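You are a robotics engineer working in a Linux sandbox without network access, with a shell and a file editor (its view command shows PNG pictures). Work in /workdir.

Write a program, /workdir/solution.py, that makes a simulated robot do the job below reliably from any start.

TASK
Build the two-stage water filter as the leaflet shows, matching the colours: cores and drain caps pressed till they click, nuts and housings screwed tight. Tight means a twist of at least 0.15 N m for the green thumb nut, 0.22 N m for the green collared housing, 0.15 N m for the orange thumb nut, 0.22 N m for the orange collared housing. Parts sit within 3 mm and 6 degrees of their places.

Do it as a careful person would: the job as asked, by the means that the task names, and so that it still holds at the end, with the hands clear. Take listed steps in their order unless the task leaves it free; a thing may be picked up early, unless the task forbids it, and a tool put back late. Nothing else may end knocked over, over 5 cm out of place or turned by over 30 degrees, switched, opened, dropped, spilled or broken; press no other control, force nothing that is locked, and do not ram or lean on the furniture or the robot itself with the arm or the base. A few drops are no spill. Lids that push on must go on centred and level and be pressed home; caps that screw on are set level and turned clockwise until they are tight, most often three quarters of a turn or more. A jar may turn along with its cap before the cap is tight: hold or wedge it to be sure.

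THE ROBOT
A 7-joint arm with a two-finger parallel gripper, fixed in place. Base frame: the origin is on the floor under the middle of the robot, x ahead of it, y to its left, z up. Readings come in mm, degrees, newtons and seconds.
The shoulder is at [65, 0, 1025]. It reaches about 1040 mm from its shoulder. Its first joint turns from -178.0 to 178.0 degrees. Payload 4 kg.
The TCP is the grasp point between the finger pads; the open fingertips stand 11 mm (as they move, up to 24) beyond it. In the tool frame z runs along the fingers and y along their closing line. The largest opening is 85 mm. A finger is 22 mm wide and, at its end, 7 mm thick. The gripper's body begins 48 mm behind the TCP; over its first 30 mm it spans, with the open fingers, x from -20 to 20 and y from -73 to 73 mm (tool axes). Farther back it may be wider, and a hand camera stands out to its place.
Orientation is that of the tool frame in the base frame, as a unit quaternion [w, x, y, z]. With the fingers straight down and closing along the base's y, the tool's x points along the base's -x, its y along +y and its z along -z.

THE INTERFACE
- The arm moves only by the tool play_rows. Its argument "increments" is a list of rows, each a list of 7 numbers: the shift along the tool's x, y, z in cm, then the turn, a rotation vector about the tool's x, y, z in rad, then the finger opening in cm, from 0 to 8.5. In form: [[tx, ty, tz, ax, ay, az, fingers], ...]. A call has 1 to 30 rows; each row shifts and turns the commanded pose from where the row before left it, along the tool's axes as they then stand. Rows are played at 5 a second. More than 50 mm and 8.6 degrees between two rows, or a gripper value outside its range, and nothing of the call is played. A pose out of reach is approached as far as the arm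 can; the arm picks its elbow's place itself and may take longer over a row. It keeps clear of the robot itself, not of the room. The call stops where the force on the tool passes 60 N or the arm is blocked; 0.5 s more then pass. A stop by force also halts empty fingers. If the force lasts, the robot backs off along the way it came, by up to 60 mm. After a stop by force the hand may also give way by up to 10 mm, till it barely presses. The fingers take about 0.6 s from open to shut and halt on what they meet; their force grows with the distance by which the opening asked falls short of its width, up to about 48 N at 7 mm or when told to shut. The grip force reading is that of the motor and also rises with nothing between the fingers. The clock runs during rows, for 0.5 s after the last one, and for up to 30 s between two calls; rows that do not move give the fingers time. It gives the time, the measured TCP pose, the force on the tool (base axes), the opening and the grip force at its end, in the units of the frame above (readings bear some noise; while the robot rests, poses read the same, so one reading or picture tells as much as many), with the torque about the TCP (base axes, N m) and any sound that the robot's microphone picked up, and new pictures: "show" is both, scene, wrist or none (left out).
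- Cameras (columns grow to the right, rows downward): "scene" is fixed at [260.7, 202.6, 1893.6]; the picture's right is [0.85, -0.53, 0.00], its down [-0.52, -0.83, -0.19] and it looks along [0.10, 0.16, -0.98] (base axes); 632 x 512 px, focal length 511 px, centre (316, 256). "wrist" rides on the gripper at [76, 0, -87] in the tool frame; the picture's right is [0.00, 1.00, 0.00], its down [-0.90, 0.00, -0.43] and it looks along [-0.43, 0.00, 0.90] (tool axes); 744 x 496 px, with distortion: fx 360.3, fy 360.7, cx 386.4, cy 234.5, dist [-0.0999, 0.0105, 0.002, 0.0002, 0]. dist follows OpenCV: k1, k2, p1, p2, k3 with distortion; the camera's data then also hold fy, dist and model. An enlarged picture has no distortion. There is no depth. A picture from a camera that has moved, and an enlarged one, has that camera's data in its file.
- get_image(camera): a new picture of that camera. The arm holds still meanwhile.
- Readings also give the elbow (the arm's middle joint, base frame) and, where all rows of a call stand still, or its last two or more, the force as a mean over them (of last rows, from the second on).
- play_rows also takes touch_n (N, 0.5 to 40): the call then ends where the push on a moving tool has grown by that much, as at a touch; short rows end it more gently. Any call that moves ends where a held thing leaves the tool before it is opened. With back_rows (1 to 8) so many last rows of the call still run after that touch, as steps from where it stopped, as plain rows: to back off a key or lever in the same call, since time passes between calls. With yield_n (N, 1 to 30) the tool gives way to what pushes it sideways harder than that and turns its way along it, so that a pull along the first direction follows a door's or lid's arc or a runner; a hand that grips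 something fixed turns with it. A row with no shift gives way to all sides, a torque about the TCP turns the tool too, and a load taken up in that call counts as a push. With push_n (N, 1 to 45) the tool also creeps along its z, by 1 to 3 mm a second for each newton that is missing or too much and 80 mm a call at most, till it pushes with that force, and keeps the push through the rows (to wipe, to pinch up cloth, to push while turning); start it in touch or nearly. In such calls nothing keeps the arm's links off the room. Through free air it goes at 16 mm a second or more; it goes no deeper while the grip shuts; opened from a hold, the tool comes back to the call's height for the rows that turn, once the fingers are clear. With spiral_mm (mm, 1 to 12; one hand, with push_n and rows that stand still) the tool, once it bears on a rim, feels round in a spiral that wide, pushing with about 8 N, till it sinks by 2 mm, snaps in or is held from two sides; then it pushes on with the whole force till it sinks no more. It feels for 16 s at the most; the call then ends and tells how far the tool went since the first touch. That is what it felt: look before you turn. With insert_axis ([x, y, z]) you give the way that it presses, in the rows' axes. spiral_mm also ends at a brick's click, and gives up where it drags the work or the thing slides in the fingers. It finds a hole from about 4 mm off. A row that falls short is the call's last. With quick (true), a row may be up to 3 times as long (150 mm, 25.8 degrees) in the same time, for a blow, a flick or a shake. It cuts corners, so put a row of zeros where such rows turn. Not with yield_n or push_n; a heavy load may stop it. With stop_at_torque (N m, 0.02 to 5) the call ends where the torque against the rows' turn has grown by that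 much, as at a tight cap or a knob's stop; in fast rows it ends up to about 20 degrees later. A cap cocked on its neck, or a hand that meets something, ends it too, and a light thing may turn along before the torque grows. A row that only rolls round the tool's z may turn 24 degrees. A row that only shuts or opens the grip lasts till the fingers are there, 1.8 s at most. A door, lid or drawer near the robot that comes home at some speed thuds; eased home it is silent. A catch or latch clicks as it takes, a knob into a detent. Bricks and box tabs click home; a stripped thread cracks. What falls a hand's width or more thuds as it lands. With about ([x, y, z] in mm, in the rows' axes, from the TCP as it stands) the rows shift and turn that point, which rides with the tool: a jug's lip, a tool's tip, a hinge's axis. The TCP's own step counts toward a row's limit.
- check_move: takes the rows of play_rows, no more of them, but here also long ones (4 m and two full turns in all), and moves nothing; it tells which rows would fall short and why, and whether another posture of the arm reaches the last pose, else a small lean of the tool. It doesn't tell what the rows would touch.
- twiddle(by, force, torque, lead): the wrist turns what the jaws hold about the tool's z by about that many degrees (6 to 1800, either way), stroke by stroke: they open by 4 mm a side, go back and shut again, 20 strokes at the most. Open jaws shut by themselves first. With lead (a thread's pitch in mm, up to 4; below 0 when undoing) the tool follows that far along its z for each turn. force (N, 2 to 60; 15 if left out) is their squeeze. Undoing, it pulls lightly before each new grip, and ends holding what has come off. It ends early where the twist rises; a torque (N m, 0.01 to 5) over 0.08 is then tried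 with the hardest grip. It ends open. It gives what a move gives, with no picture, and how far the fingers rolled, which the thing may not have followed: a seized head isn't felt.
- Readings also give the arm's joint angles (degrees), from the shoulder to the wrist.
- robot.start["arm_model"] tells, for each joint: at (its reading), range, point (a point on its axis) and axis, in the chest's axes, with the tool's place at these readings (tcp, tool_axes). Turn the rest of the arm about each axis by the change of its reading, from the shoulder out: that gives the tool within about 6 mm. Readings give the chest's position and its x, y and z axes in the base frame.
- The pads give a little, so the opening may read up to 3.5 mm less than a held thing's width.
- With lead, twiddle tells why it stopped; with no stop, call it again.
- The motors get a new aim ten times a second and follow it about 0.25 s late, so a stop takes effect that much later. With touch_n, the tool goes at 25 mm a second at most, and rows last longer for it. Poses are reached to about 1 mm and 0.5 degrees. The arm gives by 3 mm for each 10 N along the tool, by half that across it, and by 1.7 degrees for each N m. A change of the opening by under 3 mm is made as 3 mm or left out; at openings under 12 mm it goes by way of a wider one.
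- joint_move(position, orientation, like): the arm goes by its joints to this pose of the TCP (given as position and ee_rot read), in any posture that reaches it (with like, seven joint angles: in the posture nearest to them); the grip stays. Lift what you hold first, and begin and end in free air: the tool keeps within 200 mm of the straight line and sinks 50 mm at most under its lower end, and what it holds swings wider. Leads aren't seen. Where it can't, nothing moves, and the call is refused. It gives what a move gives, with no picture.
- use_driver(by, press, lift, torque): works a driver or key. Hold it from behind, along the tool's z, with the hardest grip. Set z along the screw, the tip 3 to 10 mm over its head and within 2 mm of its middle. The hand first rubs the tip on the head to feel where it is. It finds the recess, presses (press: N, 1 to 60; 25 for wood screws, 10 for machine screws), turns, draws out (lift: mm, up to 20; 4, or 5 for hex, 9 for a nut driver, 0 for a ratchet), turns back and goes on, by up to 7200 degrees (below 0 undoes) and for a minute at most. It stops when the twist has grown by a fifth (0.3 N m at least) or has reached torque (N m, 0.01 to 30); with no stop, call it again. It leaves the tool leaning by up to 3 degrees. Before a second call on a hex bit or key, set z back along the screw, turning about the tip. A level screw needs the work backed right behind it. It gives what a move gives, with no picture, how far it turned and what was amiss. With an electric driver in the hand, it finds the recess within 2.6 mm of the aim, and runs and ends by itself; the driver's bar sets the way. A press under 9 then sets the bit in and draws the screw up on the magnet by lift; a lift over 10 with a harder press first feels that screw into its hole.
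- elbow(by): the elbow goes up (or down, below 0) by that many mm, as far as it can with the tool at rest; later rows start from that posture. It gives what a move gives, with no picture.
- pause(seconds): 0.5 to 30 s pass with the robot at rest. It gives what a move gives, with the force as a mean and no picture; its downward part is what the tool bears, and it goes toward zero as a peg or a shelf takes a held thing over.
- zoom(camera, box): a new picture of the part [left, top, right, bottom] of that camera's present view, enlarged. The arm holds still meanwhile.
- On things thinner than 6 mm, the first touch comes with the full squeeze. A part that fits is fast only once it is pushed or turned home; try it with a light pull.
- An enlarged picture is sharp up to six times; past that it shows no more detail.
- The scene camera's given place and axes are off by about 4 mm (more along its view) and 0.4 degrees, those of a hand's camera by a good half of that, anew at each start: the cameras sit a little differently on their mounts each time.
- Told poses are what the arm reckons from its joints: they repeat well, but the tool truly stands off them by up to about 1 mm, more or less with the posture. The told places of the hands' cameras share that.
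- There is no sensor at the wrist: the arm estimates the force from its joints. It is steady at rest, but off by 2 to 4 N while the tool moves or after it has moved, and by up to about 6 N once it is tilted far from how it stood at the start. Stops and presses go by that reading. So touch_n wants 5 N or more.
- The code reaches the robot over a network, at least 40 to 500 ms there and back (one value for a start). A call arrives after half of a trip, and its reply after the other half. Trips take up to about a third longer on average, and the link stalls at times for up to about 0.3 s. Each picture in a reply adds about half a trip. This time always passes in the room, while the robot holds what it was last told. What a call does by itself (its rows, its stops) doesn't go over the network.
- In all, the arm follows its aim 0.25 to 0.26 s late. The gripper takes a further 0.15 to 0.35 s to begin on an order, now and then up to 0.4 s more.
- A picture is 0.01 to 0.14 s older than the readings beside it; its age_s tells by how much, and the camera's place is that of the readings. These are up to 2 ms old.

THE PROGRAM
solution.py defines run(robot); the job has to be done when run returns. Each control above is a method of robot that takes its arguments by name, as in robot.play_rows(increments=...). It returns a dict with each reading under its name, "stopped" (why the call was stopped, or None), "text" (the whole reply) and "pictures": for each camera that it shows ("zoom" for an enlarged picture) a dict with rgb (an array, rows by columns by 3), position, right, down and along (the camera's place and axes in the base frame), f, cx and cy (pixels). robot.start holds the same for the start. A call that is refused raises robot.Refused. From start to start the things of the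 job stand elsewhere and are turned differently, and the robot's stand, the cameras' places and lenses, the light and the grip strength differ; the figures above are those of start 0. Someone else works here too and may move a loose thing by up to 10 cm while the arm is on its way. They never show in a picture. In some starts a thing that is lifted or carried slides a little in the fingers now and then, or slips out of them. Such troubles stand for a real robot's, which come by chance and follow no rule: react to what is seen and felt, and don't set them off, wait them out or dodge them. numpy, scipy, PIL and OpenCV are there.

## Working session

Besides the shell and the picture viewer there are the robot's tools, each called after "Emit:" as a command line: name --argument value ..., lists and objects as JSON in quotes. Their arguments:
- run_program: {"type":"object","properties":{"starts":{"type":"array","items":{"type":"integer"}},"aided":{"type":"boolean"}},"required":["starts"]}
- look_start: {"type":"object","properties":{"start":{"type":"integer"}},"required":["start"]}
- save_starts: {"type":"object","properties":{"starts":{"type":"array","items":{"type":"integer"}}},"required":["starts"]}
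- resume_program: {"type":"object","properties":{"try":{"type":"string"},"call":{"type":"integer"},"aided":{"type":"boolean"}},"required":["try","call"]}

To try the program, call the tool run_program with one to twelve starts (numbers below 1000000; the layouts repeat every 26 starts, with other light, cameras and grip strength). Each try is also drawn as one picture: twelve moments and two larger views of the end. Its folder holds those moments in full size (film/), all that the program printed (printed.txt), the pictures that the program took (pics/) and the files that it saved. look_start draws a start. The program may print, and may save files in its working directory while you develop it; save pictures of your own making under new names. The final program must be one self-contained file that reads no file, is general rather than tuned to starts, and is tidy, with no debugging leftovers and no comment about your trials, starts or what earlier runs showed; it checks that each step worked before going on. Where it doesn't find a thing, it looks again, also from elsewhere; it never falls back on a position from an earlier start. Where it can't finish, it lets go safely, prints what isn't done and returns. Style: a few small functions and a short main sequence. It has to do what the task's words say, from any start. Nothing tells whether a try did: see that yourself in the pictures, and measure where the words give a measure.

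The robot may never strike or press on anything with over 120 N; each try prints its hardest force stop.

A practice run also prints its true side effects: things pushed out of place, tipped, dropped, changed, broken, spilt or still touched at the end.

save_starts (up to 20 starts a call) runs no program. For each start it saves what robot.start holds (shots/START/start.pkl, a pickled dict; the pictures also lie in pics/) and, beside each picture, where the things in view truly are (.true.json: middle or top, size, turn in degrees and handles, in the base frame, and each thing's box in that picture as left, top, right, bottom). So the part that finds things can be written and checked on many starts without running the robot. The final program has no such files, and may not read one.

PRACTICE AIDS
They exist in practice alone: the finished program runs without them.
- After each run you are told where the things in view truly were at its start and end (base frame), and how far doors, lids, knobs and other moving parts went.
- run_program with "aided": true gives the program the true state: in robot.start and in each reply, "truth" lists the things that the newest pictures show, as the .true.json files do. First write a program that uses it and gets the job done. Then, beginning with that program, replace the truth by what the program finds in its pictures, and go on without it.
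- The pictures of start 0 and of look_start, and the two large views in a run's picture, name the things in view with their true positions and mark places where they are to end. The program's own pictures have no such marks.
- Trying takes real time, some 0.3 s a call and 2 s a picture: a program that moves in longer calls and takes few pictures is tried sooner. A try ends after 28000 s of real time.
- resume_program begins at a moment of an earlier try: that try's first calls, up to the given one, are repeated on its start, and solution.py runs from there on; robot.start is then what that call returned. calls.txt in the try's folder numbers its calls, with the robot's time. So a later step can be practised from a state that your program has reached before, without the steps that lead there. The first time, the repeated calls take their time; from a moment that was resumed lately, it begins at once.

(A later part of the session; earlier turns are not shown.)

```bash
cd /workdir && sed -n 931,1380p solution.py
```

```text
            self.note(self.robot.joint_move(position=pose[:3, 3].tolist(), orientation=[w, x, y, z],
                                            like=joints_for(self.shoulder, pose).tolist()))
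        except self.robot.Refused:
            self.move(*sweep(self.shoulder, self.aim, pose)[1:], rest=1)

    def unwind(self, table):
        """Rises well clear of everything and eases elbow and wrist, with the camera on another side each time."""
        self.withdraw(max(0, table + 290 - self.pose[2, 3]))
        away = (self.pose[:3, 3] - self.shoulder) * [1, 1, 0]
        place = self.pose[:3, 3] - away + unit(away) * np.clip(np.linalg.norm(away), 380, 600)
        self.repose(pose_of(place, tool_axes(heading(away) + next(self.sides))))

    def travel(self, goal, bench, load=None, opening=None):
        """Rises until the way is clear, swings over to the goal and comes down on it."""
        points = hand_points(max(self.opening, opening or 0))
        if load:
            points = np.concatenate([points, hull_points(load.kind, load.pose)])
        blocks = bench.blocks() + [block(bench.middle, 0, 2000, 2000, bench.table)]
        for detour, height in itertools.product((False, True), bench.table + np.arange(40, 380, 20)):
            first, last = (shifted(pose, Z * max(0, height - pose[2, 3])) for pose in (self.aim, goal))
            way = sweep(self.shoulder, first, last, detour)
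            if all(in_reach(self.shoulder, pose, 10) for pose in way[1:-1]) and all(
                    distances(carried(pose, points), blocks).min() > 20 for pose in way):
                self.move(first, *way, last, goal, rest=1, opening=opening)
                return
        raise Trouble("there is no clear way for the arm")

    def look(self):
        return View(self.robot.get_image(camera="wrist")["pictures"]["wrist"], self.mount, (self.pose, self.gap))

    def look_at(self, points, screens=()):
        """An enlarged hand-camera picture that holds these points."""
        told = self.pose @ self.camera_in_tool
        lens = View({**self.wide, "position": told[:3, 3], "right": told[:3, 0], "down": told[:3, 1],
                     "along": told[:3, 2]}, self.mount)
        pixels = lens.project(points)
        half = lens.size / 2 * np.clip((np.ptp(pixels, axis=0) * 1.06 / lens.size).max(), 1 / 6, 0.9)
        middle = np.clip((pixels.min(axis=0) + pixels.max(axis=0)) / 2, half, lens.size - half)
        box = [int(v) for v in (*(middle - half), *(middle + half))]
        picture = self.robot.zoom(camera="wrist", box=box)["pictures"]["zoom"]
        return View(picture, self.mount, (self.pose, self.gap), screens)

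    def measure(self, part, shifts, turns=()):
        """The part as an enlarged picture shows it near where it is expected."""
        view = self.look_at(hull_points(part.kind, part.pose, 4 + 2 * np.abs(shifts).max()))
        return Part(part.kind, *fit(view, part.kind, part.pose, shifts, turns))


# ---------------------------------------------------------------- looking round

USUAL_TABLE_HEIGHT = 740
OUTLOOKS = [(470, 0), (470, -24), (470, 24), (470, 48), (350, 30), (350, 0), (350, -30), (470, -48),
            (600, -35), (600, -12), (600, 12), (600, 35), (400, 65), (400, -65)]


def outlook(arm, table, towards, radius, swing):
    """A pose from which the hand camera looks straight down on a good part of the table."""
    azimuth = heading(towards - arm.shoulder) + swing
    return pose_of([*(arm.shoulder + radius * turn(Z, azimuth)[:, 0])[:2], table + 350], tool_axes(azimuth, 28))


def chart_below(arm, table):
    view = arm.look()
    return Chart(view, view.on_level(view.centre, table + 5)[0])


def find_manifold(arm, bench):
    scene = View(arm.robot.start["pictures"]["scene"])
    towards = scene.on_level(scene.centre, bench.table)[0]
    arm.move(shifted(arm.aim, Z * max(0, bench.table + 350 - arm.aim[2, 3])), opening=85, rest=1)
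    for place in OUTLOOKS:
        arm.repose(outlook(arm, bench.table, towards, *place))
        if bench.find_bosses(chart_below(arm, bench.table)):
            return
    raise Trouble("the manifold is not in sight")


def sight_bosses(arm, bench):
    """Sees the bosses from several sides. A sight is a stage, the camera's told pose and the boss in its frame."""
    sights = []
    for yaw, height, aside in ((0, 260, 0), (100, 170, 45), (100, 70, -25), (0, 70, 0),
                               (-100, 70, -25), (-100, 170, 45), (0, 150, -80), (0, 150, 80)):
        axes = tool_axes(heading(bench.middle - arm.shoulder) + yaw)
        arm.travel(pose_of(bench.middle + height * Z + aside * axes[:, 1 if yaw == 0 else 0], axes), bench)
        poses = {stage: pose_of(top - BOSS[stage].length * Z) for stage, top in bench.bosses.items()}
        view = arm.look_at(np.concatenate([hull_points(BOSS[stage], poses[stage], 10) for stage in STAGES]))
        for stage in STAGES:
            pose, share = fit(view, BOSS[stage], poses[stage], [4 * X, 4 * Y, 4 * Z])
            if share > 0.7:
                sights.append((stage, view.told, carried(np.linalg.inv(view.told) @ pose, BOSS[stage].length * Z)))
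    if len(sights) < 10:
        raise Trouble("the bosses cannot be measured")
    return sights


def touch_boss(arm, bench):
    """The height of the bosses' tops, by touch."""
    over = pose_of(bench.bosses["green"] + finger_reach(15) * Z, tool_axes(heading(bench.middle - arm.shoulder)))
    arm.travel(shifted(over, 25 * Z), bench, opening=15)
    if not arm.feel(shifted(over, -20 * Z), step=2):
        raise Trouble("the boss cannot be felt")
    top = arm.pose[2, 3] - finger_reach(arm.gap)
    arm.rise(40)
    return top


def calibrate(arm, bench):
    """Finds how the hand camera sits on its mount, and with that where the bosses truly are."""
    sights, top = sight_bosses(arm, bench), touch_boss(arm, bench)

    def unpack(x):
        return (pose_of(x[:3], Rotation.from_rotvec(np.radians(x[3:6])).as_matrix()),
                {stage: np.array([*place, top]) for stage, place in zip(STAGES, x[6:10].reshape(2, 2))}, x[10])

    def misses(x):
        mount, bosses, scale = unpack(x)
        errors = [(carried(np.linalg.inv(told @ mount), bosses[stage]) - scale * seen, unit(seen))
                  for stage, told, seen in sights]
        mostly_across = [error - 0.88 * ray * (error @ ray) for error, ray in errors]
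        return np.concatenate([0.06 * x[:3], 0.5 * x[3:6], *mostly_across])

    guess = [0] * 6 + [value for stage in STAGES for value in bench.bosses[stage][:2]] + [1]
    arm.mount, bench.bosses, _ = unpack(optimize.least_squares(misses, guess, loss="soft_l1", f_scale=0.5).x)
    bench.table = top - bench.BOSS_HEIGHT


def survey(arm, bench):
    """Looks over the table from one place after another until the leaflet, the stand and all parts are found."""
    charts = []
    for place in OUTLOOKS:
        arm.travel(outlook(arm, bench.table, bench.middle, *place), bench, opening=85)
        charts.append(chart_below(arm, bench.table))
        if bench.leaflet or len(charts) >= 3 and bench.find_leaflet(charts):
            while charts:
                bench.observe(charts.pop(0))
            if bench.stand and all(len(bench.known(kind)) >= bench.needs(kind) for kind in LOOSE):
                return
    if not bench.leaflet:
        raise Trouble("the leaflet is not in sight")


def locate_stray(arm, bench, guess, eye):
    """Fits a part in any position and at any height, where it was guessed as seen from the eye."""
    kind, ray = guess.kind, (eye - guess.middle) / (eye - guess.middle)[2]
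    middles = [guess.middle + ray * height for height in range(0, bench.BOSS_HEIGHT, 8)]
    view = arm.look_at(np.concatenate([hull_points(kind, shifted(guess.pose, middle - guess.middle), 10)
                                       for middle in middles]))
    tilts = (guess.tilt - 15, guess.tilt + 15) if kind.length > 2 * kind.radius else (0, 25, 55, 85)
    part = locate(view, kind, [pose for middle in middles for pose in
                               (shifted(guess.pose, middle - guess.middle), *aslant(kind, middle, *tilts))])
    clear = part.score > 0.8 and (part.tilt > 45 or has_colour(view, part))
    return part if clear and not any(map(part.overlaps, bench.built.values())) else None


def search(arm, bench, kind):
    """Looks for missing parts of a kind: over the table, from the nearest places first, then at doubtful spots."""
    here, suspects = arm.pose[:3, 3], []
    poses = [outlook(arm, bench.table, bench.middle, *place) for place in OUTLOOKS]
    for pose in sorted(poses, key=lambda pose: np.linalg.norm(pose[:3, 3] + 60 * unit(pose[:3, 3] * [1, 1, 0]) - here)):
        arm.travel(pose, bench, opening=85)
        chart = chart_below(arm, bench.table)
        bench.observe(chart, [kind])
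        if len(bench.known(kind)) >= bench.needs(kind):
            return
        suspects += [(guess, chart.view.eye) for guess in bench.suspects(chart, kind)]
    for guess, eye in sorted(suspects, key=lambda suspect: -suspect[0].score)[:8]:
        over = pose_of(guess.middle + 140 * Z, tool_axes(heading(guess.middle - arm.shoulder)))
        if in_reach(arm.shoulder, over):
            arm.travel(over, bench)
            part = locate_stray(arm, bench, guess, eye)
            if part and not any(map(part.overlaps, bench.loose)):
                bench.loose.append(part)
                return
    raise Trouble(f"the missing {kind.name} is nowhere to be seen")


# ---------------------------------------------------------------- choosing grasps

HOVER, AMPLE_ROOM = 70, 6
# Where the fingers may take a part, best first: a height on its axis, and how far the fingertips go past that.
STANDING_HOLDS = {"seal": [(-1.5, 0)], "core": [(38, 0)], "housing": [(62, 0)], "disc": [(1.5, 0), (5, 0)],
                  "nut": [(1.5, 0), (5, 0)], "cap": [(4, 0), (8, 0)]}
LYING_HOLDS = {"seal": [(2, 4)], "core": [(38, 6.5), (46, 5), (31, 5), (55, 4), (30, 3)],
               "housing": [(50, 14), (62, 9), (40, 9), (72, 6)], "disc": [(4, 8)], "nut": [(5, 8)], "cap": [(8, 6)]}
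ROLL_STRAINS = {0: 0, 12: 2, -12: 2, 24: 4, -24: 4, 35: 50, -35: 50}


@dataclass
class Grasp:
    part: Part
    pose: np.ndarray
    width: float
    opening: float
    strain: float = 0.0
    merit: float = -100.0

    @property
    def held(self):
        """The part in the tool's frame."""
        return Part(self.part.kind, np.linalg.inv(self.pose) @ self.part.pose)


def ways_to_take(part):
    """Orientations of the tool that close across a part's axis: the part turned to match, the axes and their strain."""
    if part.tilt < 45:
        for yaw, lean in itertools.product(range(0, 360, 10), range(-18, 55, 6)):
            axes = tool_axes(yaw, lean)
            yield part, axes, abs(lean) / 2 + 2 * abs(90 - angle_between(axes[:, 1], part.pose[:3, 2]))
        return
    for roll, flip, lean in itertools.product(ROLL_STRAINS, (0, 180), range(-60, 61, 6)):
        rolled = turn(part.pose[:3, 2], roll)
        axes = rolled @ tool_axes(heading(part.pose[:3, 2]) + flip, lean)
        lean_upright = min(angle_between(axes[:, 2], -part.pose[:3, 2]), 90)
        strain = (lean / 40) ** 2 + (lean_upright / 40) ** 2 - 2.5 + ROLL_STRAINS[roll]
        yield Part(part.kind, swung(part.pose, rolled, part.middle)), axes, strain


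def grasps(part, table):
    holds = (STANDING_HOLDS if part.tilt < 45 else LYING_HOLDS)[part.kind.form]
    for turned, axes, strain in ways_to_take(part):
        for (rank, (along, past)), spare in itertools.product(enumerate(holds), (11, 6)):
            width = next(2 * r for low, high, r in part.kind.solids + part.kind.glass if low <= max(along, 0) <= high)
            point, droop = carried(part.pose, along * Z), 11 * abs(axes[2, 0]) + (width / 2 + 10) * abs(axes[2, 1])
            if part.tilt < 45:
                point = point + droop * Z + 12 * axes[:, 2] * [1, 1, 0]
            past = min(past, (point[2] - droop - table - 1.5) / -axes[2, 2])
            if past > 2 or part.tilt < 45:
                yield Grasp(turned, pose_of(point - axes[:, 2] * (finger_reach(width) - past), axes), width,
                            width + spare, strain + 1.5 * rank + (11 - spare) / 2)


def best_of(arm, options, room_for):
    """The grasp with the most room for the least strain. Its merit is below 0 if none will do."""
    rated = []
    for grasp in options:
        yaw = yaw_lean_roll(grasp.pose)[0] - heading(grasp.pose[:3, 3] - arm.shoulder)
        rated.append((1 + (grasp.strain + abs(wrap(yaw)) / 60 + angle_apart(arm.pose, grasp.pose) / 45) / 15, grasp))
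    best = Grasp(None, None, 0, 0)
    for burden, grasp in sorted(rated, key=lambda rating: rating[0]):
        if AMPLE_ROOM / burden <= best.merit:
            break
        room = min(room_for(grasp), AMPLE_ROOM)
        best = max(best, replace(grasp, merit=min(room, room / burden)), key=lambda grasp: grasp.merit)
    return best


def room_for_hand(arm, bench, grasp, without):
    """How many mm the open hand has to spare in a grasp."""
    if not (in_reach(arm.shoulder, grasp.pose) and in_reach(arm.shoulder, shifted(grasp.pose, HOVER * Z), 8)):
        return -100
    hand = hand_points(grasp.opening)
    points, body = carried(grasp.pose, hand), hand[:, 2] < -40
    blocks = bench.blocks(without)
    if isinstance(without, Part):
        blocks += [own for own in part_blocks(without.kind, without.pose) if own[4] + own[5] > grasp.width / 2 + 4]
    return min((distances(points, blocks) - 0.5 - 5 * body).min(), points[body, 2].min() - bench.table - 8)


def best_placing(arm, bench, grasp, goal, stage=None):
    """The same grasp with its part at a goal, turned about the vertical as suits the hand best."""
    kind, pose = grasp.part.kind, goal @ np.linalg.inv(grasp.held.pose)
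    middle = Part(kind, goal).middle
    options = [replace(grasp, part=Part(kind, swung(goal, spin, middle)), pose=swung(pose, spin, middle))
               for spin in (turn(Z, angle) for angle in range(0, 360, 10)) if pose[2, 2] < -0.1]
    return best_of(arm, options, lambda placing: room_for_hand(arm, bench, placing, stage))


def better_place(arm, bench, grasp, step=None):
    """A placing on free table; with a step, one from which the part can be taken straight to its place."""
    kind, spots = grasp.part.kind, bench.free_spots(arm.shoulder)
    tilt, height = min(kind.rests, key=lambda rest: abs(rest[0] - grasp.part.tilt))
    righted = turn(np.cross(Z, grasp.part.pose[:3, 2]), tilt - grasp.part.tilt)
    for spot, towards in itertools.product(spots, (90, -90, 60, -60, 120, -120)):
        spin = turn(Z, heading(spot - arm.shoulder) + towards - yaw_lean_roll(grasp.pose)[0])
        part = Part(kind, swung(grasp.part.pose, spin @ righted, grasp.part.middle))
        part.pose[:3, 3] += [*(spot - part.middle)[:2], bench.table + height - part.pose[2, 3]]
        placing = replace(grasp, part=part, pose=part.pose @ np.linalg.inv(grasp.held.pose))
        if room_for_hand(arm, bench, placing, None) > 3 and best_grasp(arm, bench, part, step).merit > 3:
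            return placing
    raise Trouble(f"there is no free place for the {kind.name}")


def best_grasp(arm, bench, part, step=None):
    """The best grasp of a loose part; with a step, one that also has room at its place."""
    placings = {}

    def room_for(grasp):
        room = room_for_hand(arm, bench, grasp, part)
        if step is None or room < 0:
            return room
        hold = tuple(np.round(grasp.held.pose[:3, 2:] * [20, 0.1]).ravel())
        if hold not in placings:
            placing = best_placing(arm, bench, grasp, bench.goal(step), step.stage)
            placings[hold] = room_for_hand(arm, bench, placing, step.stage) if placing.part else -100
        return min(room, placings[hold])

    return best_of(arm, grasps(part, bench.table), room_for)


# ---------------------------------------------------------------- taking and placing

FELT_SQUEEZE = 5.5


def viewpoint(arm, bench, grasp):
    """A pose near a grasp from which the hand camera looks steeply down on its part."""
    yaw, lean, roll = yaw_lean_roll(grasp.pose)
    for distance, view_lean in itertools.product((90, 130, 190), (np.clip(lean, 0, 40), lean / 2, lean)):
        axes = tool_axes(yaw, view_lean, roll)
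        for away in (-axes[:, 2], Z):
            pose = pose_of(grasp.part.middle + (distance + grasp.part.kind.length / 3) * away, axes)
            if room_for_hand(arm, bench, replace(grasp, pose=pose, opening=85), None) > 8:
                return pose
    return shifted(grasp.pose, 2 * HOVER * Z)


def sight(arm, bench, part):
    """Looks at a part from close by and brings its pose up to date. Gives None if it is no longer there."""
    bench.observe(Chart(arm.look(), np.array([*part.middle[:2], bench.table + 5])))
    near = [other for other in bench.known(part.kind) if np.linalg.norm(other.middle - part.middle) < 30]
    if not near:
        return None
    part = near[0]
    axis = part.pose[:3, 2]
    seen = arm.measure(part, [2 * X, 2 * Y, 0.4 * Z], [3 * Z, np.cross(axis, Z)] if part.tilt > 45 else [])
    foot = np.array([[*seen.middle[:2], hull_points(seen.kind, seen.pose)[:, 2].min() + 3.5]])
    if seen.score < 0.7 or distances(foot, bench.fixed_blocks())[0] < 0:
        seen = locate_stray(arm, bench, part, carried(arm.pose, arm.camera_in_tool[:3, 3])) or seen
    if seen.score < 0.6:
        bench.loose.remove(part)
        return None
    part.pose = seen.pose
    return part


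def plan_grasp(arm, bench, part, step):
    """A grasp that serves at the step's place too; failing that, and with less merit, one that only lifts the part."""
    grasp = best_grasp(arm, bench, part, step)
    if step and grasp.merit < 1.5:
        grasp = best_grasp(arm, bench, part)
        grasp.merit = min(grasp.merit, grasp.merit / 4)
    return grasp


def approach(arm, bench, kind, step=None, near=None):
    """Hovers over a part of a kind: one near a place or on a stage, else the easiest. Gives it and its grasp."""
    for _ in range(6):
        if len(bench.known(kind)) < bench.needs(kind):
            search(arm, bench, kind)
        wanted = bench.bosses.values() if near is None else [near]
        alike = [part for part in bench.known(kind)
                 if any(np.linalg.norm((part.middle - place)[:2]) < 50 for place in wanted)] or bench.known(kind)
        options = [(part, plan_grasp(arm, bench, part, step)) for part in alike]
        part, grasp = max(options, key=lambda option: option[1].merit)
        if grasp.part is None:
            raise Trouble(f"the {kind.name} is out of reach")
        arm.travel(viewpoint(arm, bench, grasp), bench, opening=85)
        part = sight(arm, bench, part)
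        if part:
            return part, plan_grasp(arm, bench, part, step)
    raise Trouble(f"the {kind.name} is not where it was seen")


def come_down(arm, bench, grasp):
    """Brings the open fingers round a part."""
    if grasp.merit < -1:
        raise Trouble("the fingers have no room")
    above = shifted(grasp.pose, 45 * Z)
    if angle_apart(arm.aim, above) > 15 or np.linalg.norm((arm.aim - above)[:2, 3]) > 12:
        arm.travel(above, bench, opening=grasp.opening)
    arm.settle(above, within=1.0, opening=grasp.opening)
    if arm.feel(grasp.pose, force=8) and arm.pose[2, 3] > grasp.pose[2, 3] + 2:
        raise Trouble(f"the fingers met something at the {grasp.part.kind.name}")


def lift(arm, bench, part, grasp):
    """Lifts what the fingers have shut on. Gives the grasp as it has turned out."""
    load = replace(grasp, pose=arm.pose, width=arm.gap)
    if arm.feel(shifted(arm.aim, 25 * Z), force=20):
        raise Trouble(f"the {part.kind.name} does not come free")
    bench.loose.remove(part)
    arm.load = load
    if not arm.holds:
        raise Trouble(f"the {part.kind.name} slipped from the fingers")
    return load


def take(arm, bench, part, grasp):
    come_down(arm, bench, grasp)
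    arm.grip(grasp.width - FELT_SQUEEZE if part.kind is FELT else 0)
    if abs(arm.gap - grasp.width + 1.5) > 5 or arm.squeeze < 1.5:
        raise Trouble(f"the fingers missed the {part.kind.name}")
    return lift(arm, bench, part, grasp)


def release(arm, opening):
    arm.load = None
    arm.grip(opening)
    arm.withdraw(HOVER)


def lower_onto_table(arm, bench, placing):
    arm.travel(shifted(placing.pose, 2 * placing.part.kind.radius * Z), bench, placing.held)
    arm.feel(shifted(placing.pose, -2 * Z), force=6, step=3)


def set_down(arm, bench, placing):
    lower_onto_table(arm, bench, placing)
    bench.loose.append(placing.part)
    release(arm, placing.opening)


def make_room(arm, bench, part):
    """Lays aside the neighbour that most hinders the fingers at a part, if there is one."""
    def merit_without(other):
        rest = copy.copy(bench)
        rest.loose = [one for one in bench.loose if one is not other]
        return best_grasp(arm, rest, part).merit

    neighbours = [other for other in bench.loose if other is not part and other.kind is not SEAL
                  and np.linalg.norm(other.middle - part.middle) < 110 and best_grasp(arm, bench, other).merit > 0]
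    other = max(neighbours, key=merit_without, default=None)
    if other is None or merit_without(other) < merit_without(None) + 1:
        return False
    grasp = take(arm, bench, *approach(arm, bench, other.kind, near=other.middle))
    set_down(arm, bench, better_place(arm, bench, grasp))
    return True


def fetch(arm, bench, step):
    """Takes a part so that it can be brought to its place; one that lies awkwardly is first laid better."""
    for _ in range(5):
        part, grasp = approach(arm, bench, step.kind, step)
        if grasp.merit < 0.15 and make_room(arm, bench, part):
            continue
        grasp = take(arm, bench, part, grasp)
        if best_placing(arm, bench, grasp, bench.goal(step), step.stage).merit > 0.5:
            return grasp
        set_down(arm, bench, better_place(arm, bench, grasp, step))
    raise Trouble(f"the {step.kind.name} cannot be held as its place needs")


def in_hand(arm, grasp):
    """The grasp as it is now. The part is taken to have slid only as far as the picture clearly shows."""
    x, y, z = arm.pose[:3, :3].T
    kind, pose = grasp.part.kind, arm.pose @ grasp.held.pose
    if kind is FELT:
        pose[:3, :3] -= (1 - arm.gap / (2 * kind.radius)) * np.outer(y, y) @ pose[:3, :3]
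    view = arm.look_at(hull_points(kind, pose, 12))
    fits = [fit(view, kind, pose, [across * x, 0.5 * y, along * z], [swing * y, 0.7 * np.cross(y, pose[:3, 2])])
```

```bash
cd /workdir && sed -n 1381,1803p solution.py
```

```text
            for across, along, swing in ((1.5, 0.15, 1), (2, 1.5, 3), (6, 4.5, 9))]
    pose, share = next(one for one in fits if one[1] > max(share for _, share in fits) - 0.1)
    if share < 0.7 or not arm.holds:
        raise Trouble(f"the {kind.name} cannot be made out in the fingers")
    pose[:3, :3] = Rotation.from_matrix(pose[:3, :3]).as_matrix()
    return replace(grasp, part=Part(kind, pose), pose=arm.pose)


def aligned(grasp, goal):
    """The tool pose that brings a held part to a goal with the least turning."""
    axis, origin = grasp.part.pose[:3, 2], grasp.part.pose[:3, 3]
    turned = swung(grasp.pose, turn(np.cross(axis, goal[:3, 2]), angle_between(axis, goal[:3, 2])), origin)
    return shifted(turned, goal[:3, 3] - origin)


def deliver(arm, bench, grasp, step):
    """Lowers a held part onto its stage, feeling for the way in where it catches on a rim. Gives whether it fits.

    A disc that has passed the shoulder of its core slides on by itself.
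    """
    goal = bench.goal(step, step.loose)
    headroom = bench.top_of(step.stage) - goal[2, 3]
    for _ in range(3):
        placing = best_placing(arm, bench, grasp, goal, step.stage)
        if placing.merit < 0:
            raise Trouble(f"the hand has no room to place the {step.kind.name}")
        arm.travel(shifted(placing.pose, (headroom + 20) * Z), bench, grasp.held)
        grasp = in_hand(arm, grasp)
        if grasp.part.tilt < 8:
            break
    pose = aligned(grasp, goal)
    arm.settle(shifted(pose, (headroom + 5) * Z), within=0.4)
    arm.feel(shifted(pose, -2.5 * Z))
    leeway = max(3, headroom - 21) if step.kind.form == "disc" else 3
    for _ in range(3):
        off = arm.pose[:3, 3] - pose[:3, 3]
        if arm.holds and off[2] > leeway and np.hypot(*off[:2]) < 7:
            arm.press(10, spiral_mm=4, insert_axis=(-arm.pose[2, :3]).tolist())
    return arm.pose[2, 3] < pose[2, 3] + leeway


def quarter_turn(part, yaw, before, after):
    """A grasp and a placing that tip a part over on the spot; its middle is so high over the table before and after."""
    width, axes = 2 * part.kind.radius, tool_axes(yaw, 45)
    tips = part.middle - (before - 9) * Z + (after - 9) * turn(Z, yaw)[:, 0]
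    grasp = Grasp(part, pose_of(tips - finger_reach(width) * axes[:, 2], axes), width, width + 14, merit=0)
    pose = shifted(swung(grasp.pose, turn(axes[:, 1], -90), part.middle), (after - before) * Z)
    return grasp, replace(grasp, part=Part(part.kind, pose @ grasp.held.pose), pose=pose)


def turn_over(arm, bench, held):
    """Lays a held nut or cap on free table and turns it over there, by way of its rim."""
    kind = held.part.kind
    arm.rise(HOVER)
    set_down(arm, bench, better_place(arm, bench, held))
    upright, _ = approach(arm, bench, kind, near=bench.loose[-1].middle)
    heights = (kind.length / 2, kind.radius)
    yaw = max(range(0, 360, 10), key=lambda yaw: min(room_for_hand(arm, bench, grasp, upright)
                                                     for grasp in quarter_turn(upright, yaw, *heights)))
    part = upright
    for before, after in (heights, heights[::-1]):
        grasp, placing = quarter_turn(part, yaw, before, after)
        take(arm, bench, part, grasp)
        set_down(arm, bench, placing)
        part = placing.part
    part.pose = upright.pose


def place_part(arm, bench, step):
    """A cap fits only one way up, so one that does not fit is turned over for the next attempt."""
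    grasp = fetch(arm, bench, step)
    arm.clicked = False
    if not deliver(arm, bench, grasp, step):
        if arm.holds and step.kind is CAP:
            turn_over(arm, bench, grasp)
        raise Trouble(f"the {step.kind.name} does not go into its place")
    bench.built[step] = Part(step.kind, bench.goal(step, step.loose))
    release(arm, grasp.opening)


def free_hand(arm, bench):
    """Puts back what the fingers still hold, or else opens them, and rises."""
    arm.grip(arm.opening)
    if arm.holds:
        with contextlib.suppress(Trouble):
            arm.rise(HOVER)
            set_down(arm, bench, arm.load)
    release(arm, max(arm.opening, arm.gap + 10))
    arm.unwind(bench.table)


# ---------------------------------------------------------------- seals

PINCH_RADIUS, PINCH_OPENING, PINCHED = 25, 20, 4.5
STEEP = 15


def tip_seal(arm, bench, grasp, peg, aside):
    """Lays one side of a seal on top of its peg, where its wall can be pinched. Gives the seal as it then lies."""
    come_down(arm, bench, grasp)
    arm.grip(grasp.width - 6)
    low, middle = grasp.pose[:3, 1], grasp.part.middle
    off_peg = (middle - peg) @ low
    hinge = grasp.part.pose[:3, 3] + PINCH_RADIUS * low
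    way = [shifted(swung(arm.aim, turn(np.cross(Z, low), angle), hinge), shift * low)
           for angle, shift in ((3.5, 0), (7, 1.5 - off_peg / 2), (7, aside - off_peg))]
    if arm.play(*way):
        arm.play(way[-1])
    release(arm, grasp.opening)
    guesses = [swung(shifted(grasp.part.pose, (2 + tilt / 4) * low), turn(np.cross(Z, low), tilt), middle + 4 * low)
               for tilt in range(0, 33, 8)]
    view = arm.look_at(hull_points(SEAL, guesses[2], 9))
    return locate(view, SEAL, guesses + aslant(SEAL, middle + 7 * low, 22))


def pinches(seal, anywhere):
    """Grasps of a seal's wall, anywhere or only on its high side. The hand rolls to suit a steep seal."""
    normal = seal.pose[:3, 2] * np.sign(seal.pose[2, 2])
    high = unit(-normal * [1, 1, 0])
    sides = circle(18) if anywhere else [high]
    rolls = [min(seal.tilt, most) for most in (45, 30, 15, 0)] if seal.tilt > STEEP else [0]
    for side, yaw, roll, lean in itertools.product(sides, (90, -90), rolls, (0, 12, -12, 24, -24)):
        wall = seal.middle - 2 * normal + PINCH_RADIUS * unit(np.cross(normal, np.cross(side, Z)))
        plane = turn(np.cross(Z, normal), roll)
        axes = plane @ tool_axes(heading(side) + yaw, lean)
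        tips = wall + 11 * np.sin(np.radians(abs(lean))) * plane[:, 2]
        yield Grasp(Part(SEAL, pose_of(wall - PINCH_RADIUS * plane @ side, plane)),
                    pose_of(tips - finger_reach(PINCH_OPENING) * axes[:, 2], axes),
                    SEAL.radius - SEAL.bore, PINCH_OPENING,
                    rolls[0] - roll + 3 * abs(lean) + seal.tilt * (1 - side @ high))


def pinch_seal(arm, bench, seal):
    """Takes a seal by its wall, so that it stays round; one that lies aslant by its high side if there is room."""
    def backed_off(grasp, by):
        return shifted(grasp.pose, by * grasp.part.pose[:3, 2])

    def room_for(grasp):
        return min(room_for_hand(arm, bench, replace(grasp, pose=backed_off(grasp, 9)), seal),
                   distances(carried(grasp.pose, hand_points(PINCH_OPENING)), bench.loose_blocks(seal)).min())

    grasp = best_of(arm, pinches(seal, anywhere=seal.tilt < 4), room_for)
    if grasp.merit < 0.5:
        grasp = best_of(arm, pinches(seal, anywhere=True), room_for)
    if grasp.part is None:
        raise Trouble("the seal is out of reach")
    arm.travel(backed_off(grasp, 30), bench, opening=PINCH_OPENING)
    arm.settle(backed_off(grasp, 12))
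    arm.feel(backed_off(grasp, -3), force=6, step=2)
    arm.grip(PINCHED)
    if arm.squeeze < 1.5 or arm.gap > 11:
        raise Trouble("the fingers missed the seal's wall")
    return lift(arm, bench, seal, grasp)


def comes_away_empty(arm):
    arm.withdraw(HOVER)
    arm.grip(PINCHED)
    return not arm.holds


def lay_seal_aside(arm, bench, grasp):
    """Lays a seal on free table. It may cling to the inner finger, so the opened hand rocks to lever it off."""
    placing = better_place(arm, bench, grasp)
    far = unit((placing.part.middle - placing.pose[:3, 3]) * [1, 1, 0])
    for angle in (18, 24, 30):
        lower_onto_table(arm, bench, placing)
        arm.grip(PINCH_OPENING)
        level = shifted(arm.aim, 3 * Z)
        arm.feel(swung(level, turn(np.cross(Z, far), angle), placing.part.pose[:3, 3] - 15 * far))
        arm.move(level)
        if comes_away_empty(arm):
            arm.load = None
            bench.loose.append(placing.part)
            return
    raise Trouble("the seal clings to the fingers")


def drop_seal(arm, bench, grasp, step):
    """Hooks the seal's far side over the boss and lets go of its near side, so that it falls round the boss.

    Gives False, still holding the seal, if it hangs too steeply in the fingers or clings to them.
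    """
    top = bench.bosses[step.stage]
    placing = best_placing(arm, bench, grasp, pose_of(top), step.stage)
    arm.travel(shifted(placing.pose, 60 * Z), bench, grasp.held)
    level = arm.pose @ grasp.held.pose
    far = unit((level - arm.pose)[:3, 3] * [1, 1, 0])
    guesses = [swung(level, turn(np.cross(Z, far), tilt), level[:3, 3] - PINCH_RADIUS * far + 3 * Z)
               for tilt in range(-7, 29, 7)]
    seal = locate(arm.look_at(hull_points(SEAL, guesses[3], 10)), SEAL, guesses, 1.5)
    if not arm.holds:
        raise Trouble("the seal slipped from the fingers")
    if seal.score < 0.7 or seal.tilt > 25:
        return False
    pose = aligned(replace(grasp, part=seal, pose=arm.pose), pose_of(top + 0.7 * far, turn(np.cross(Z, far), 6)))
    arm.settle(shifted(pose, 6 * Z), within=0.4)
    arm.feel(shifted(pose, -5 * Z), force=6, step=2)
    arm.move(shifted(arm.aim, Z - 0.7 * far), rest=1)
    arm.grip(16)
    arm.play(*(swung(arm.aim, turn(Z, angle), arm.aim[:3, 3]) for angle in (6, -6, 0)))
    return comes_away_empty(arm)


def place_seal(arm, bench, step):
    """A seal that lies flat on its peg is first tipped; one that hangs badly is laid on the table and pinched anew."""
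    near = None
    for tries in range(6):
        seal, grasp = approach(arm, bench, SEAL, near=near)
        near = seal.middle
        peg = next((peg for peg in bench.pegs if np.linalg.norm(seal.middle - peg) < 15), None)
        if peg is not None and seal.tilt < 4:
            seal.pose = tip_seal(arm, bench, grasp, peg, 4.5 + tries).pose
            if seal.tilt < 4:
                continue
        grasp = pinch_seal(arm, bench, seal)
        if drop_seal(arm, bench, grasp, step):
            bench.built[step], arm.load = Part(SEAL, bench.goal(step, step.loose)), None
            return
        lay_seal_aside(arm, bench, grasp)
        near = bench.loose[-1].middle
    raise Trouble("the seal cannot be held as its place needs")


# ---------------------------------------------------------------- making parts fast

# For pressing: the opening of the fingers, the height on the part at which their tips bear, and the forces in N.
PRESSES = {"seal": (49, 4, (20, 28, 36, 45)), "disc": (19, 8, (8,)),
           "core": (17, 15, (20, 35, 45)), "cap": (5, 14, (20, 35, 45))}
FLUSH_OPENING = 36
# For screwing: the width that the fingers take, the height of their tips, the thread's pitch and the twist in N m.
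THREADS = {"nut": (30, 5.5, 1.25, 0.45), "housing": (53, 66, 2.0, 0.55)}
HALF_STROKE = 72


def hover(arm, bench, step, opening=85, height=0.0):
    """Brings the open hand over a stage. Gives the pose in which fingers so far apart reach a height on the part."""
    goal = bench.goal(step)
    upright = Grasp(Part(step.kind, goal), pose_of(goal[:3, 3] + (height + finger_reach(opening)) * Z, tool_axes(0)),
                    opening, opening)
    pose = best_placing(arm, bench, upright, goal, step.stage).pose
    top = max(bench.top_of(step.stage) - goal[2, 3], step.loose + step.kind.length)
    arm.travel(shifted(pose, (top - height + 35) * Z), bench, opening=85)
    return pose


def find_on_stage(arm, bench, step, above=0.0):
    """The step's part as the hand camera sees it on its stage, or None. It is expected so far above its place."""
    kind, goal = step.kind, bench.goal(step)
    heights = np.arange(0, np.clip(bench.top_of(step.stage) - goal[2, 3] - 12, step.loose + 7, 50), 6)
    poses = [shifted(goal, height * Z) for height in heights]
    view = arm.look_at(np.concatenate([hull_points(kind, pose, 7) for pose in poses]), bench.screens(step))
    least, sure = (0.85, 0.88) if kind.glass else (0.68, 0.99)
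    part = locate(view, kind, [bench.goal(step, above)], 1)
    if part.score < sure:
        other = locate(view, kind, poses, 1)
        other = locate(view, kind, [other.pose, *aslant(kind, other.middle, 14)], 1)
        part = other if 1 - other.score < (1 - part.score) / 2 else part
    clear = part.score > least and has_colour(view, part)
    return part if clear and part.pose[2, 3] > goal[2, 3] - 4.5 else None


def sits(bench, step, part, above=3.0, tilt=5.0):
    """Whether a part that was seen is on its stage's axis, no higher above its place and no more aslant than this."""
    if part is None:
        return False
    off = part.middle - carried(bench.goal(step), step.kind.length / 2 * Z)
    return np.hypot(*off[:2]) < 3 and off[2] < above and part.tilt < tilt


def sits_loosely(bench, step, part):
    return sits(bench, step, part, step.loose + 4.5, 20 if step.kind is SEAL else 8)


def check_seat(arm, bench, step):
    if not sits_loosely(bench, step, find_on_stage(arm, bench, step, step.loose)):
        raise Trouble(f"the {step.kind.name} is not in its seat")


def bear_down(arm, pose, opening, forces, wipe=0 * X):
    """Sets the fingertips on a part and presses, harder and harder, until the hand has sunk to a pose.

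    It gives up where the hand slides aside or the fingers jam.
    """
    arm.settle(pose_of([*pose[:2, 3], arm.pose[2, 3]], pose[:3, :3]), opening=opening)
    arm.feel(pose, step=3)
    for count, force in enumerate(forces):
        arm.press(force, wipe * (count == 0))
        off = arm.pose[:3, 3] - pose[:3, 3]
        if off[2] < 0.3 or np.linalg.norm(off[:2] - wipe[:2]) > 3.5 or arm.squeeze > 16:
            break


def push_down(arm, bench, step):
    """Pushes a seal or a disc that does not lie flat in its place, with a fingertip on its high and on its low side.

    A seal's high side is first wiped off the rim of the boss and pressed flush with its top.
    """
    opening, height, forces = PRESSES[step.kind.form]
    goal = bench.goal(step)[:3, 3]
    for _ in range(4):
        if sits(bench, step, find_on_stage(arm, bench, step), 2.5 if step.kind is SEAL else 3.5):
            return
        pose = hover(arm, bench, step, opening, height)
        part = find_on_stage(arm, bench, step, step.loose)
        if not sits(bench, step, part, 50, 25):
            raise Trouble(f"the {step.kind.name} is not in its seat")
        high, ahead = unit((goal - carried(part.pose, 20 * Z)) * [1, 1, 0]), heading(goal - arm.shoulder)
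        pose = pose_of(pose[:3, 3], tool_axes(ahead + (heading(high) - ahead) % 180 - 90))
        above = shifted(pose, (bench.top_of(step.stage) - goal[2] + 6) * Z)
        arm.travel(above, bench, opening=opening)
        if step.kind is SEAL and hull_points(SEAL, part.pose)[:, 2].max() > bench.bosses[step.stage][2] + 1.5:
            flush = pose_of(bench.bosses[step.stage] + (finger_reach(FLUSH_OPENING) + 0.5) * Z, pose[:3, :3])
            bear_down(arm, flush, FLUSH_OPENING, (12, 22, 32), 3 * high)
            arm.withdraw(20)
        bear_down(arm, pose, opening, forces)
        release(arm, 75)
    if not sits(bench, step, find_on_stage(arm, bench, step)):
        raise Trouble(f"the {step.kind.name} does not go down")


def press_home(arm, bench, step):
    """Presses a core or a cap from above, harder and harder, until it clicks."""
    opening, height, forces = PRESSES[step.kind.form]
    pose = hover(arm, bench, step, opening, height)
    check_seat(arm, bench, step)
    arm.grip(opening)
    arm.settle(shifted(pose, (bench.top_of(step.stage) - bench.goal(step)[2, 3] - 8) * Z))
    arm.feel(shifted(pose, -2 * Z))
    for force in forces:
        if not arm.clicked:
            arm.press(force)
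    if not arm.clicked:
        arm.play(shifted(arm.aim, -3 * Z), step=1.0, rest=3)
    release(arm, opening + 10)
    hover(arm, bench, step)
    if not (arm.clicked and sits(bench, step, find_on_stage(arm, bench, step))):
        raise Trouble(f"the {step.kind.name} does not click home")


def screw_tight(arm, bench, step):
    """Turns a nut or a housing clockwise until the twist has twice risen to its torque.

    A nut takes its thread only one way up, so one that never catches is lifted off and turned over.
    """
    width, height, pitch, torque = THREADS[step.kind.form]
    place = hover(arm, bench, step, width + 12, height)[:3, 3]
    check_seat(arm, bench, step)
    pose = pose_of(place, tool_axes(heading(place - arm.shoulder) + HALF_STROKE))
    arm.travel(shifted(pose, 45 * Z), bench, opening=width + 12)
    arm.settle(shifted(pose, 20 * Z))
    arm.feel(pose)
    stops = 0
    for _ in range(7):
        stops = stops + 1 if arm.twist(720, torque, pitch) else 0
        if abs(arm.gap - width - 12) > 7:
            raise Trouble(f"what the fingers turn is not the {step.kind.name}")
        if stops == 2:
            break
        arm.move(pose_of(place, arm.pose[:3, :3]), rest=1)
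    arm.unwind(bench.table)
    if not stops and step.kind.form == "nut":
        nut = Part(step.kind, bench.goal(step))
        bench.loose.append(nut)
        turn_over(arm, bench, take(arm, bench, nut, Grasp(nut, pose, width, width + 12, merit=0)))
    hover(arm, bench, step)
    if not (stops == 2 and sits(bench, step, find_on_stage(arm, bench, step))):
        raise Trouble(f"the {step.kind.name} does not screw down tight")


# ---------------------------------------------------------------- the job

ATTEMPTS = 8
FASTEN = {"seal": push_down, "disc": push_down, "core": press_home, "cap": press_home,
          "nut": screw_tight, "housing": screw_tight}


def take_stock(arm, bench, step):
    """Looks whether the step's part is in its seat, fast or not. One that lies askew on the stage counts as loose."""
    hover(arm, bench, step)
    part = find_on_stage(arm, bench, step, step.loose)
    bench.built.pop(step, None)
    if part:
        bench.loose = [other for other in bench.loose if not other.overlaps(part)]
    if sits_loosely(bench, step, part):
        bench.built[step] = Part(step.kind, bench.goal(step, step.loose))
    elif part:
        bench.loose.append(part)


def do_step(arm, bench, step):
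    """Places a part and makes it fast. After any trouble it frees the hand and goes on from what it then sees."""
    for attempt in range(ATTEMPTS):
        try:
            if attempt:
                take_stock(arm, bench, step)
            if step not in bench.built:
                (place_seal if step.kind is SEAL else place_part)(arm, bench, step)
            FASTEN[step.kind.form](arm, bench, step)
            bench.built[step] = Part(step.kind, bench.goal(step))
            return
        except Trouble as trouble:
            print(f"Trouble with {step}: {trouble}.")
            free_hand(arm, bench)
    raise Trouble(f"{step} could not be fitted")


def run(robot):
    arm, bench, steps = Arm(robot), Bench(USUAL_TABLE_HEIGHT), leaflet_steps()
    try:
        find_manifold(arm, bench)
        calibrate(arm, bench)
        survey(arm, bench)
        while steps:
            if abs(arm.joints[2]) > 35:
                arm.unwind(bench.table)
            do_step(arm, bench, steps[0])
            steps.pop(0)
        print("The filter is built.")
    except (Trouble, robot.Refused) as trouble:
        print(f"Stopped: {trouble}. Not done:", *steps, sep="\n  ")
    with contextlib.suppress(Trouble, robot.Refused):
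        free_hand(arm, bench)
```

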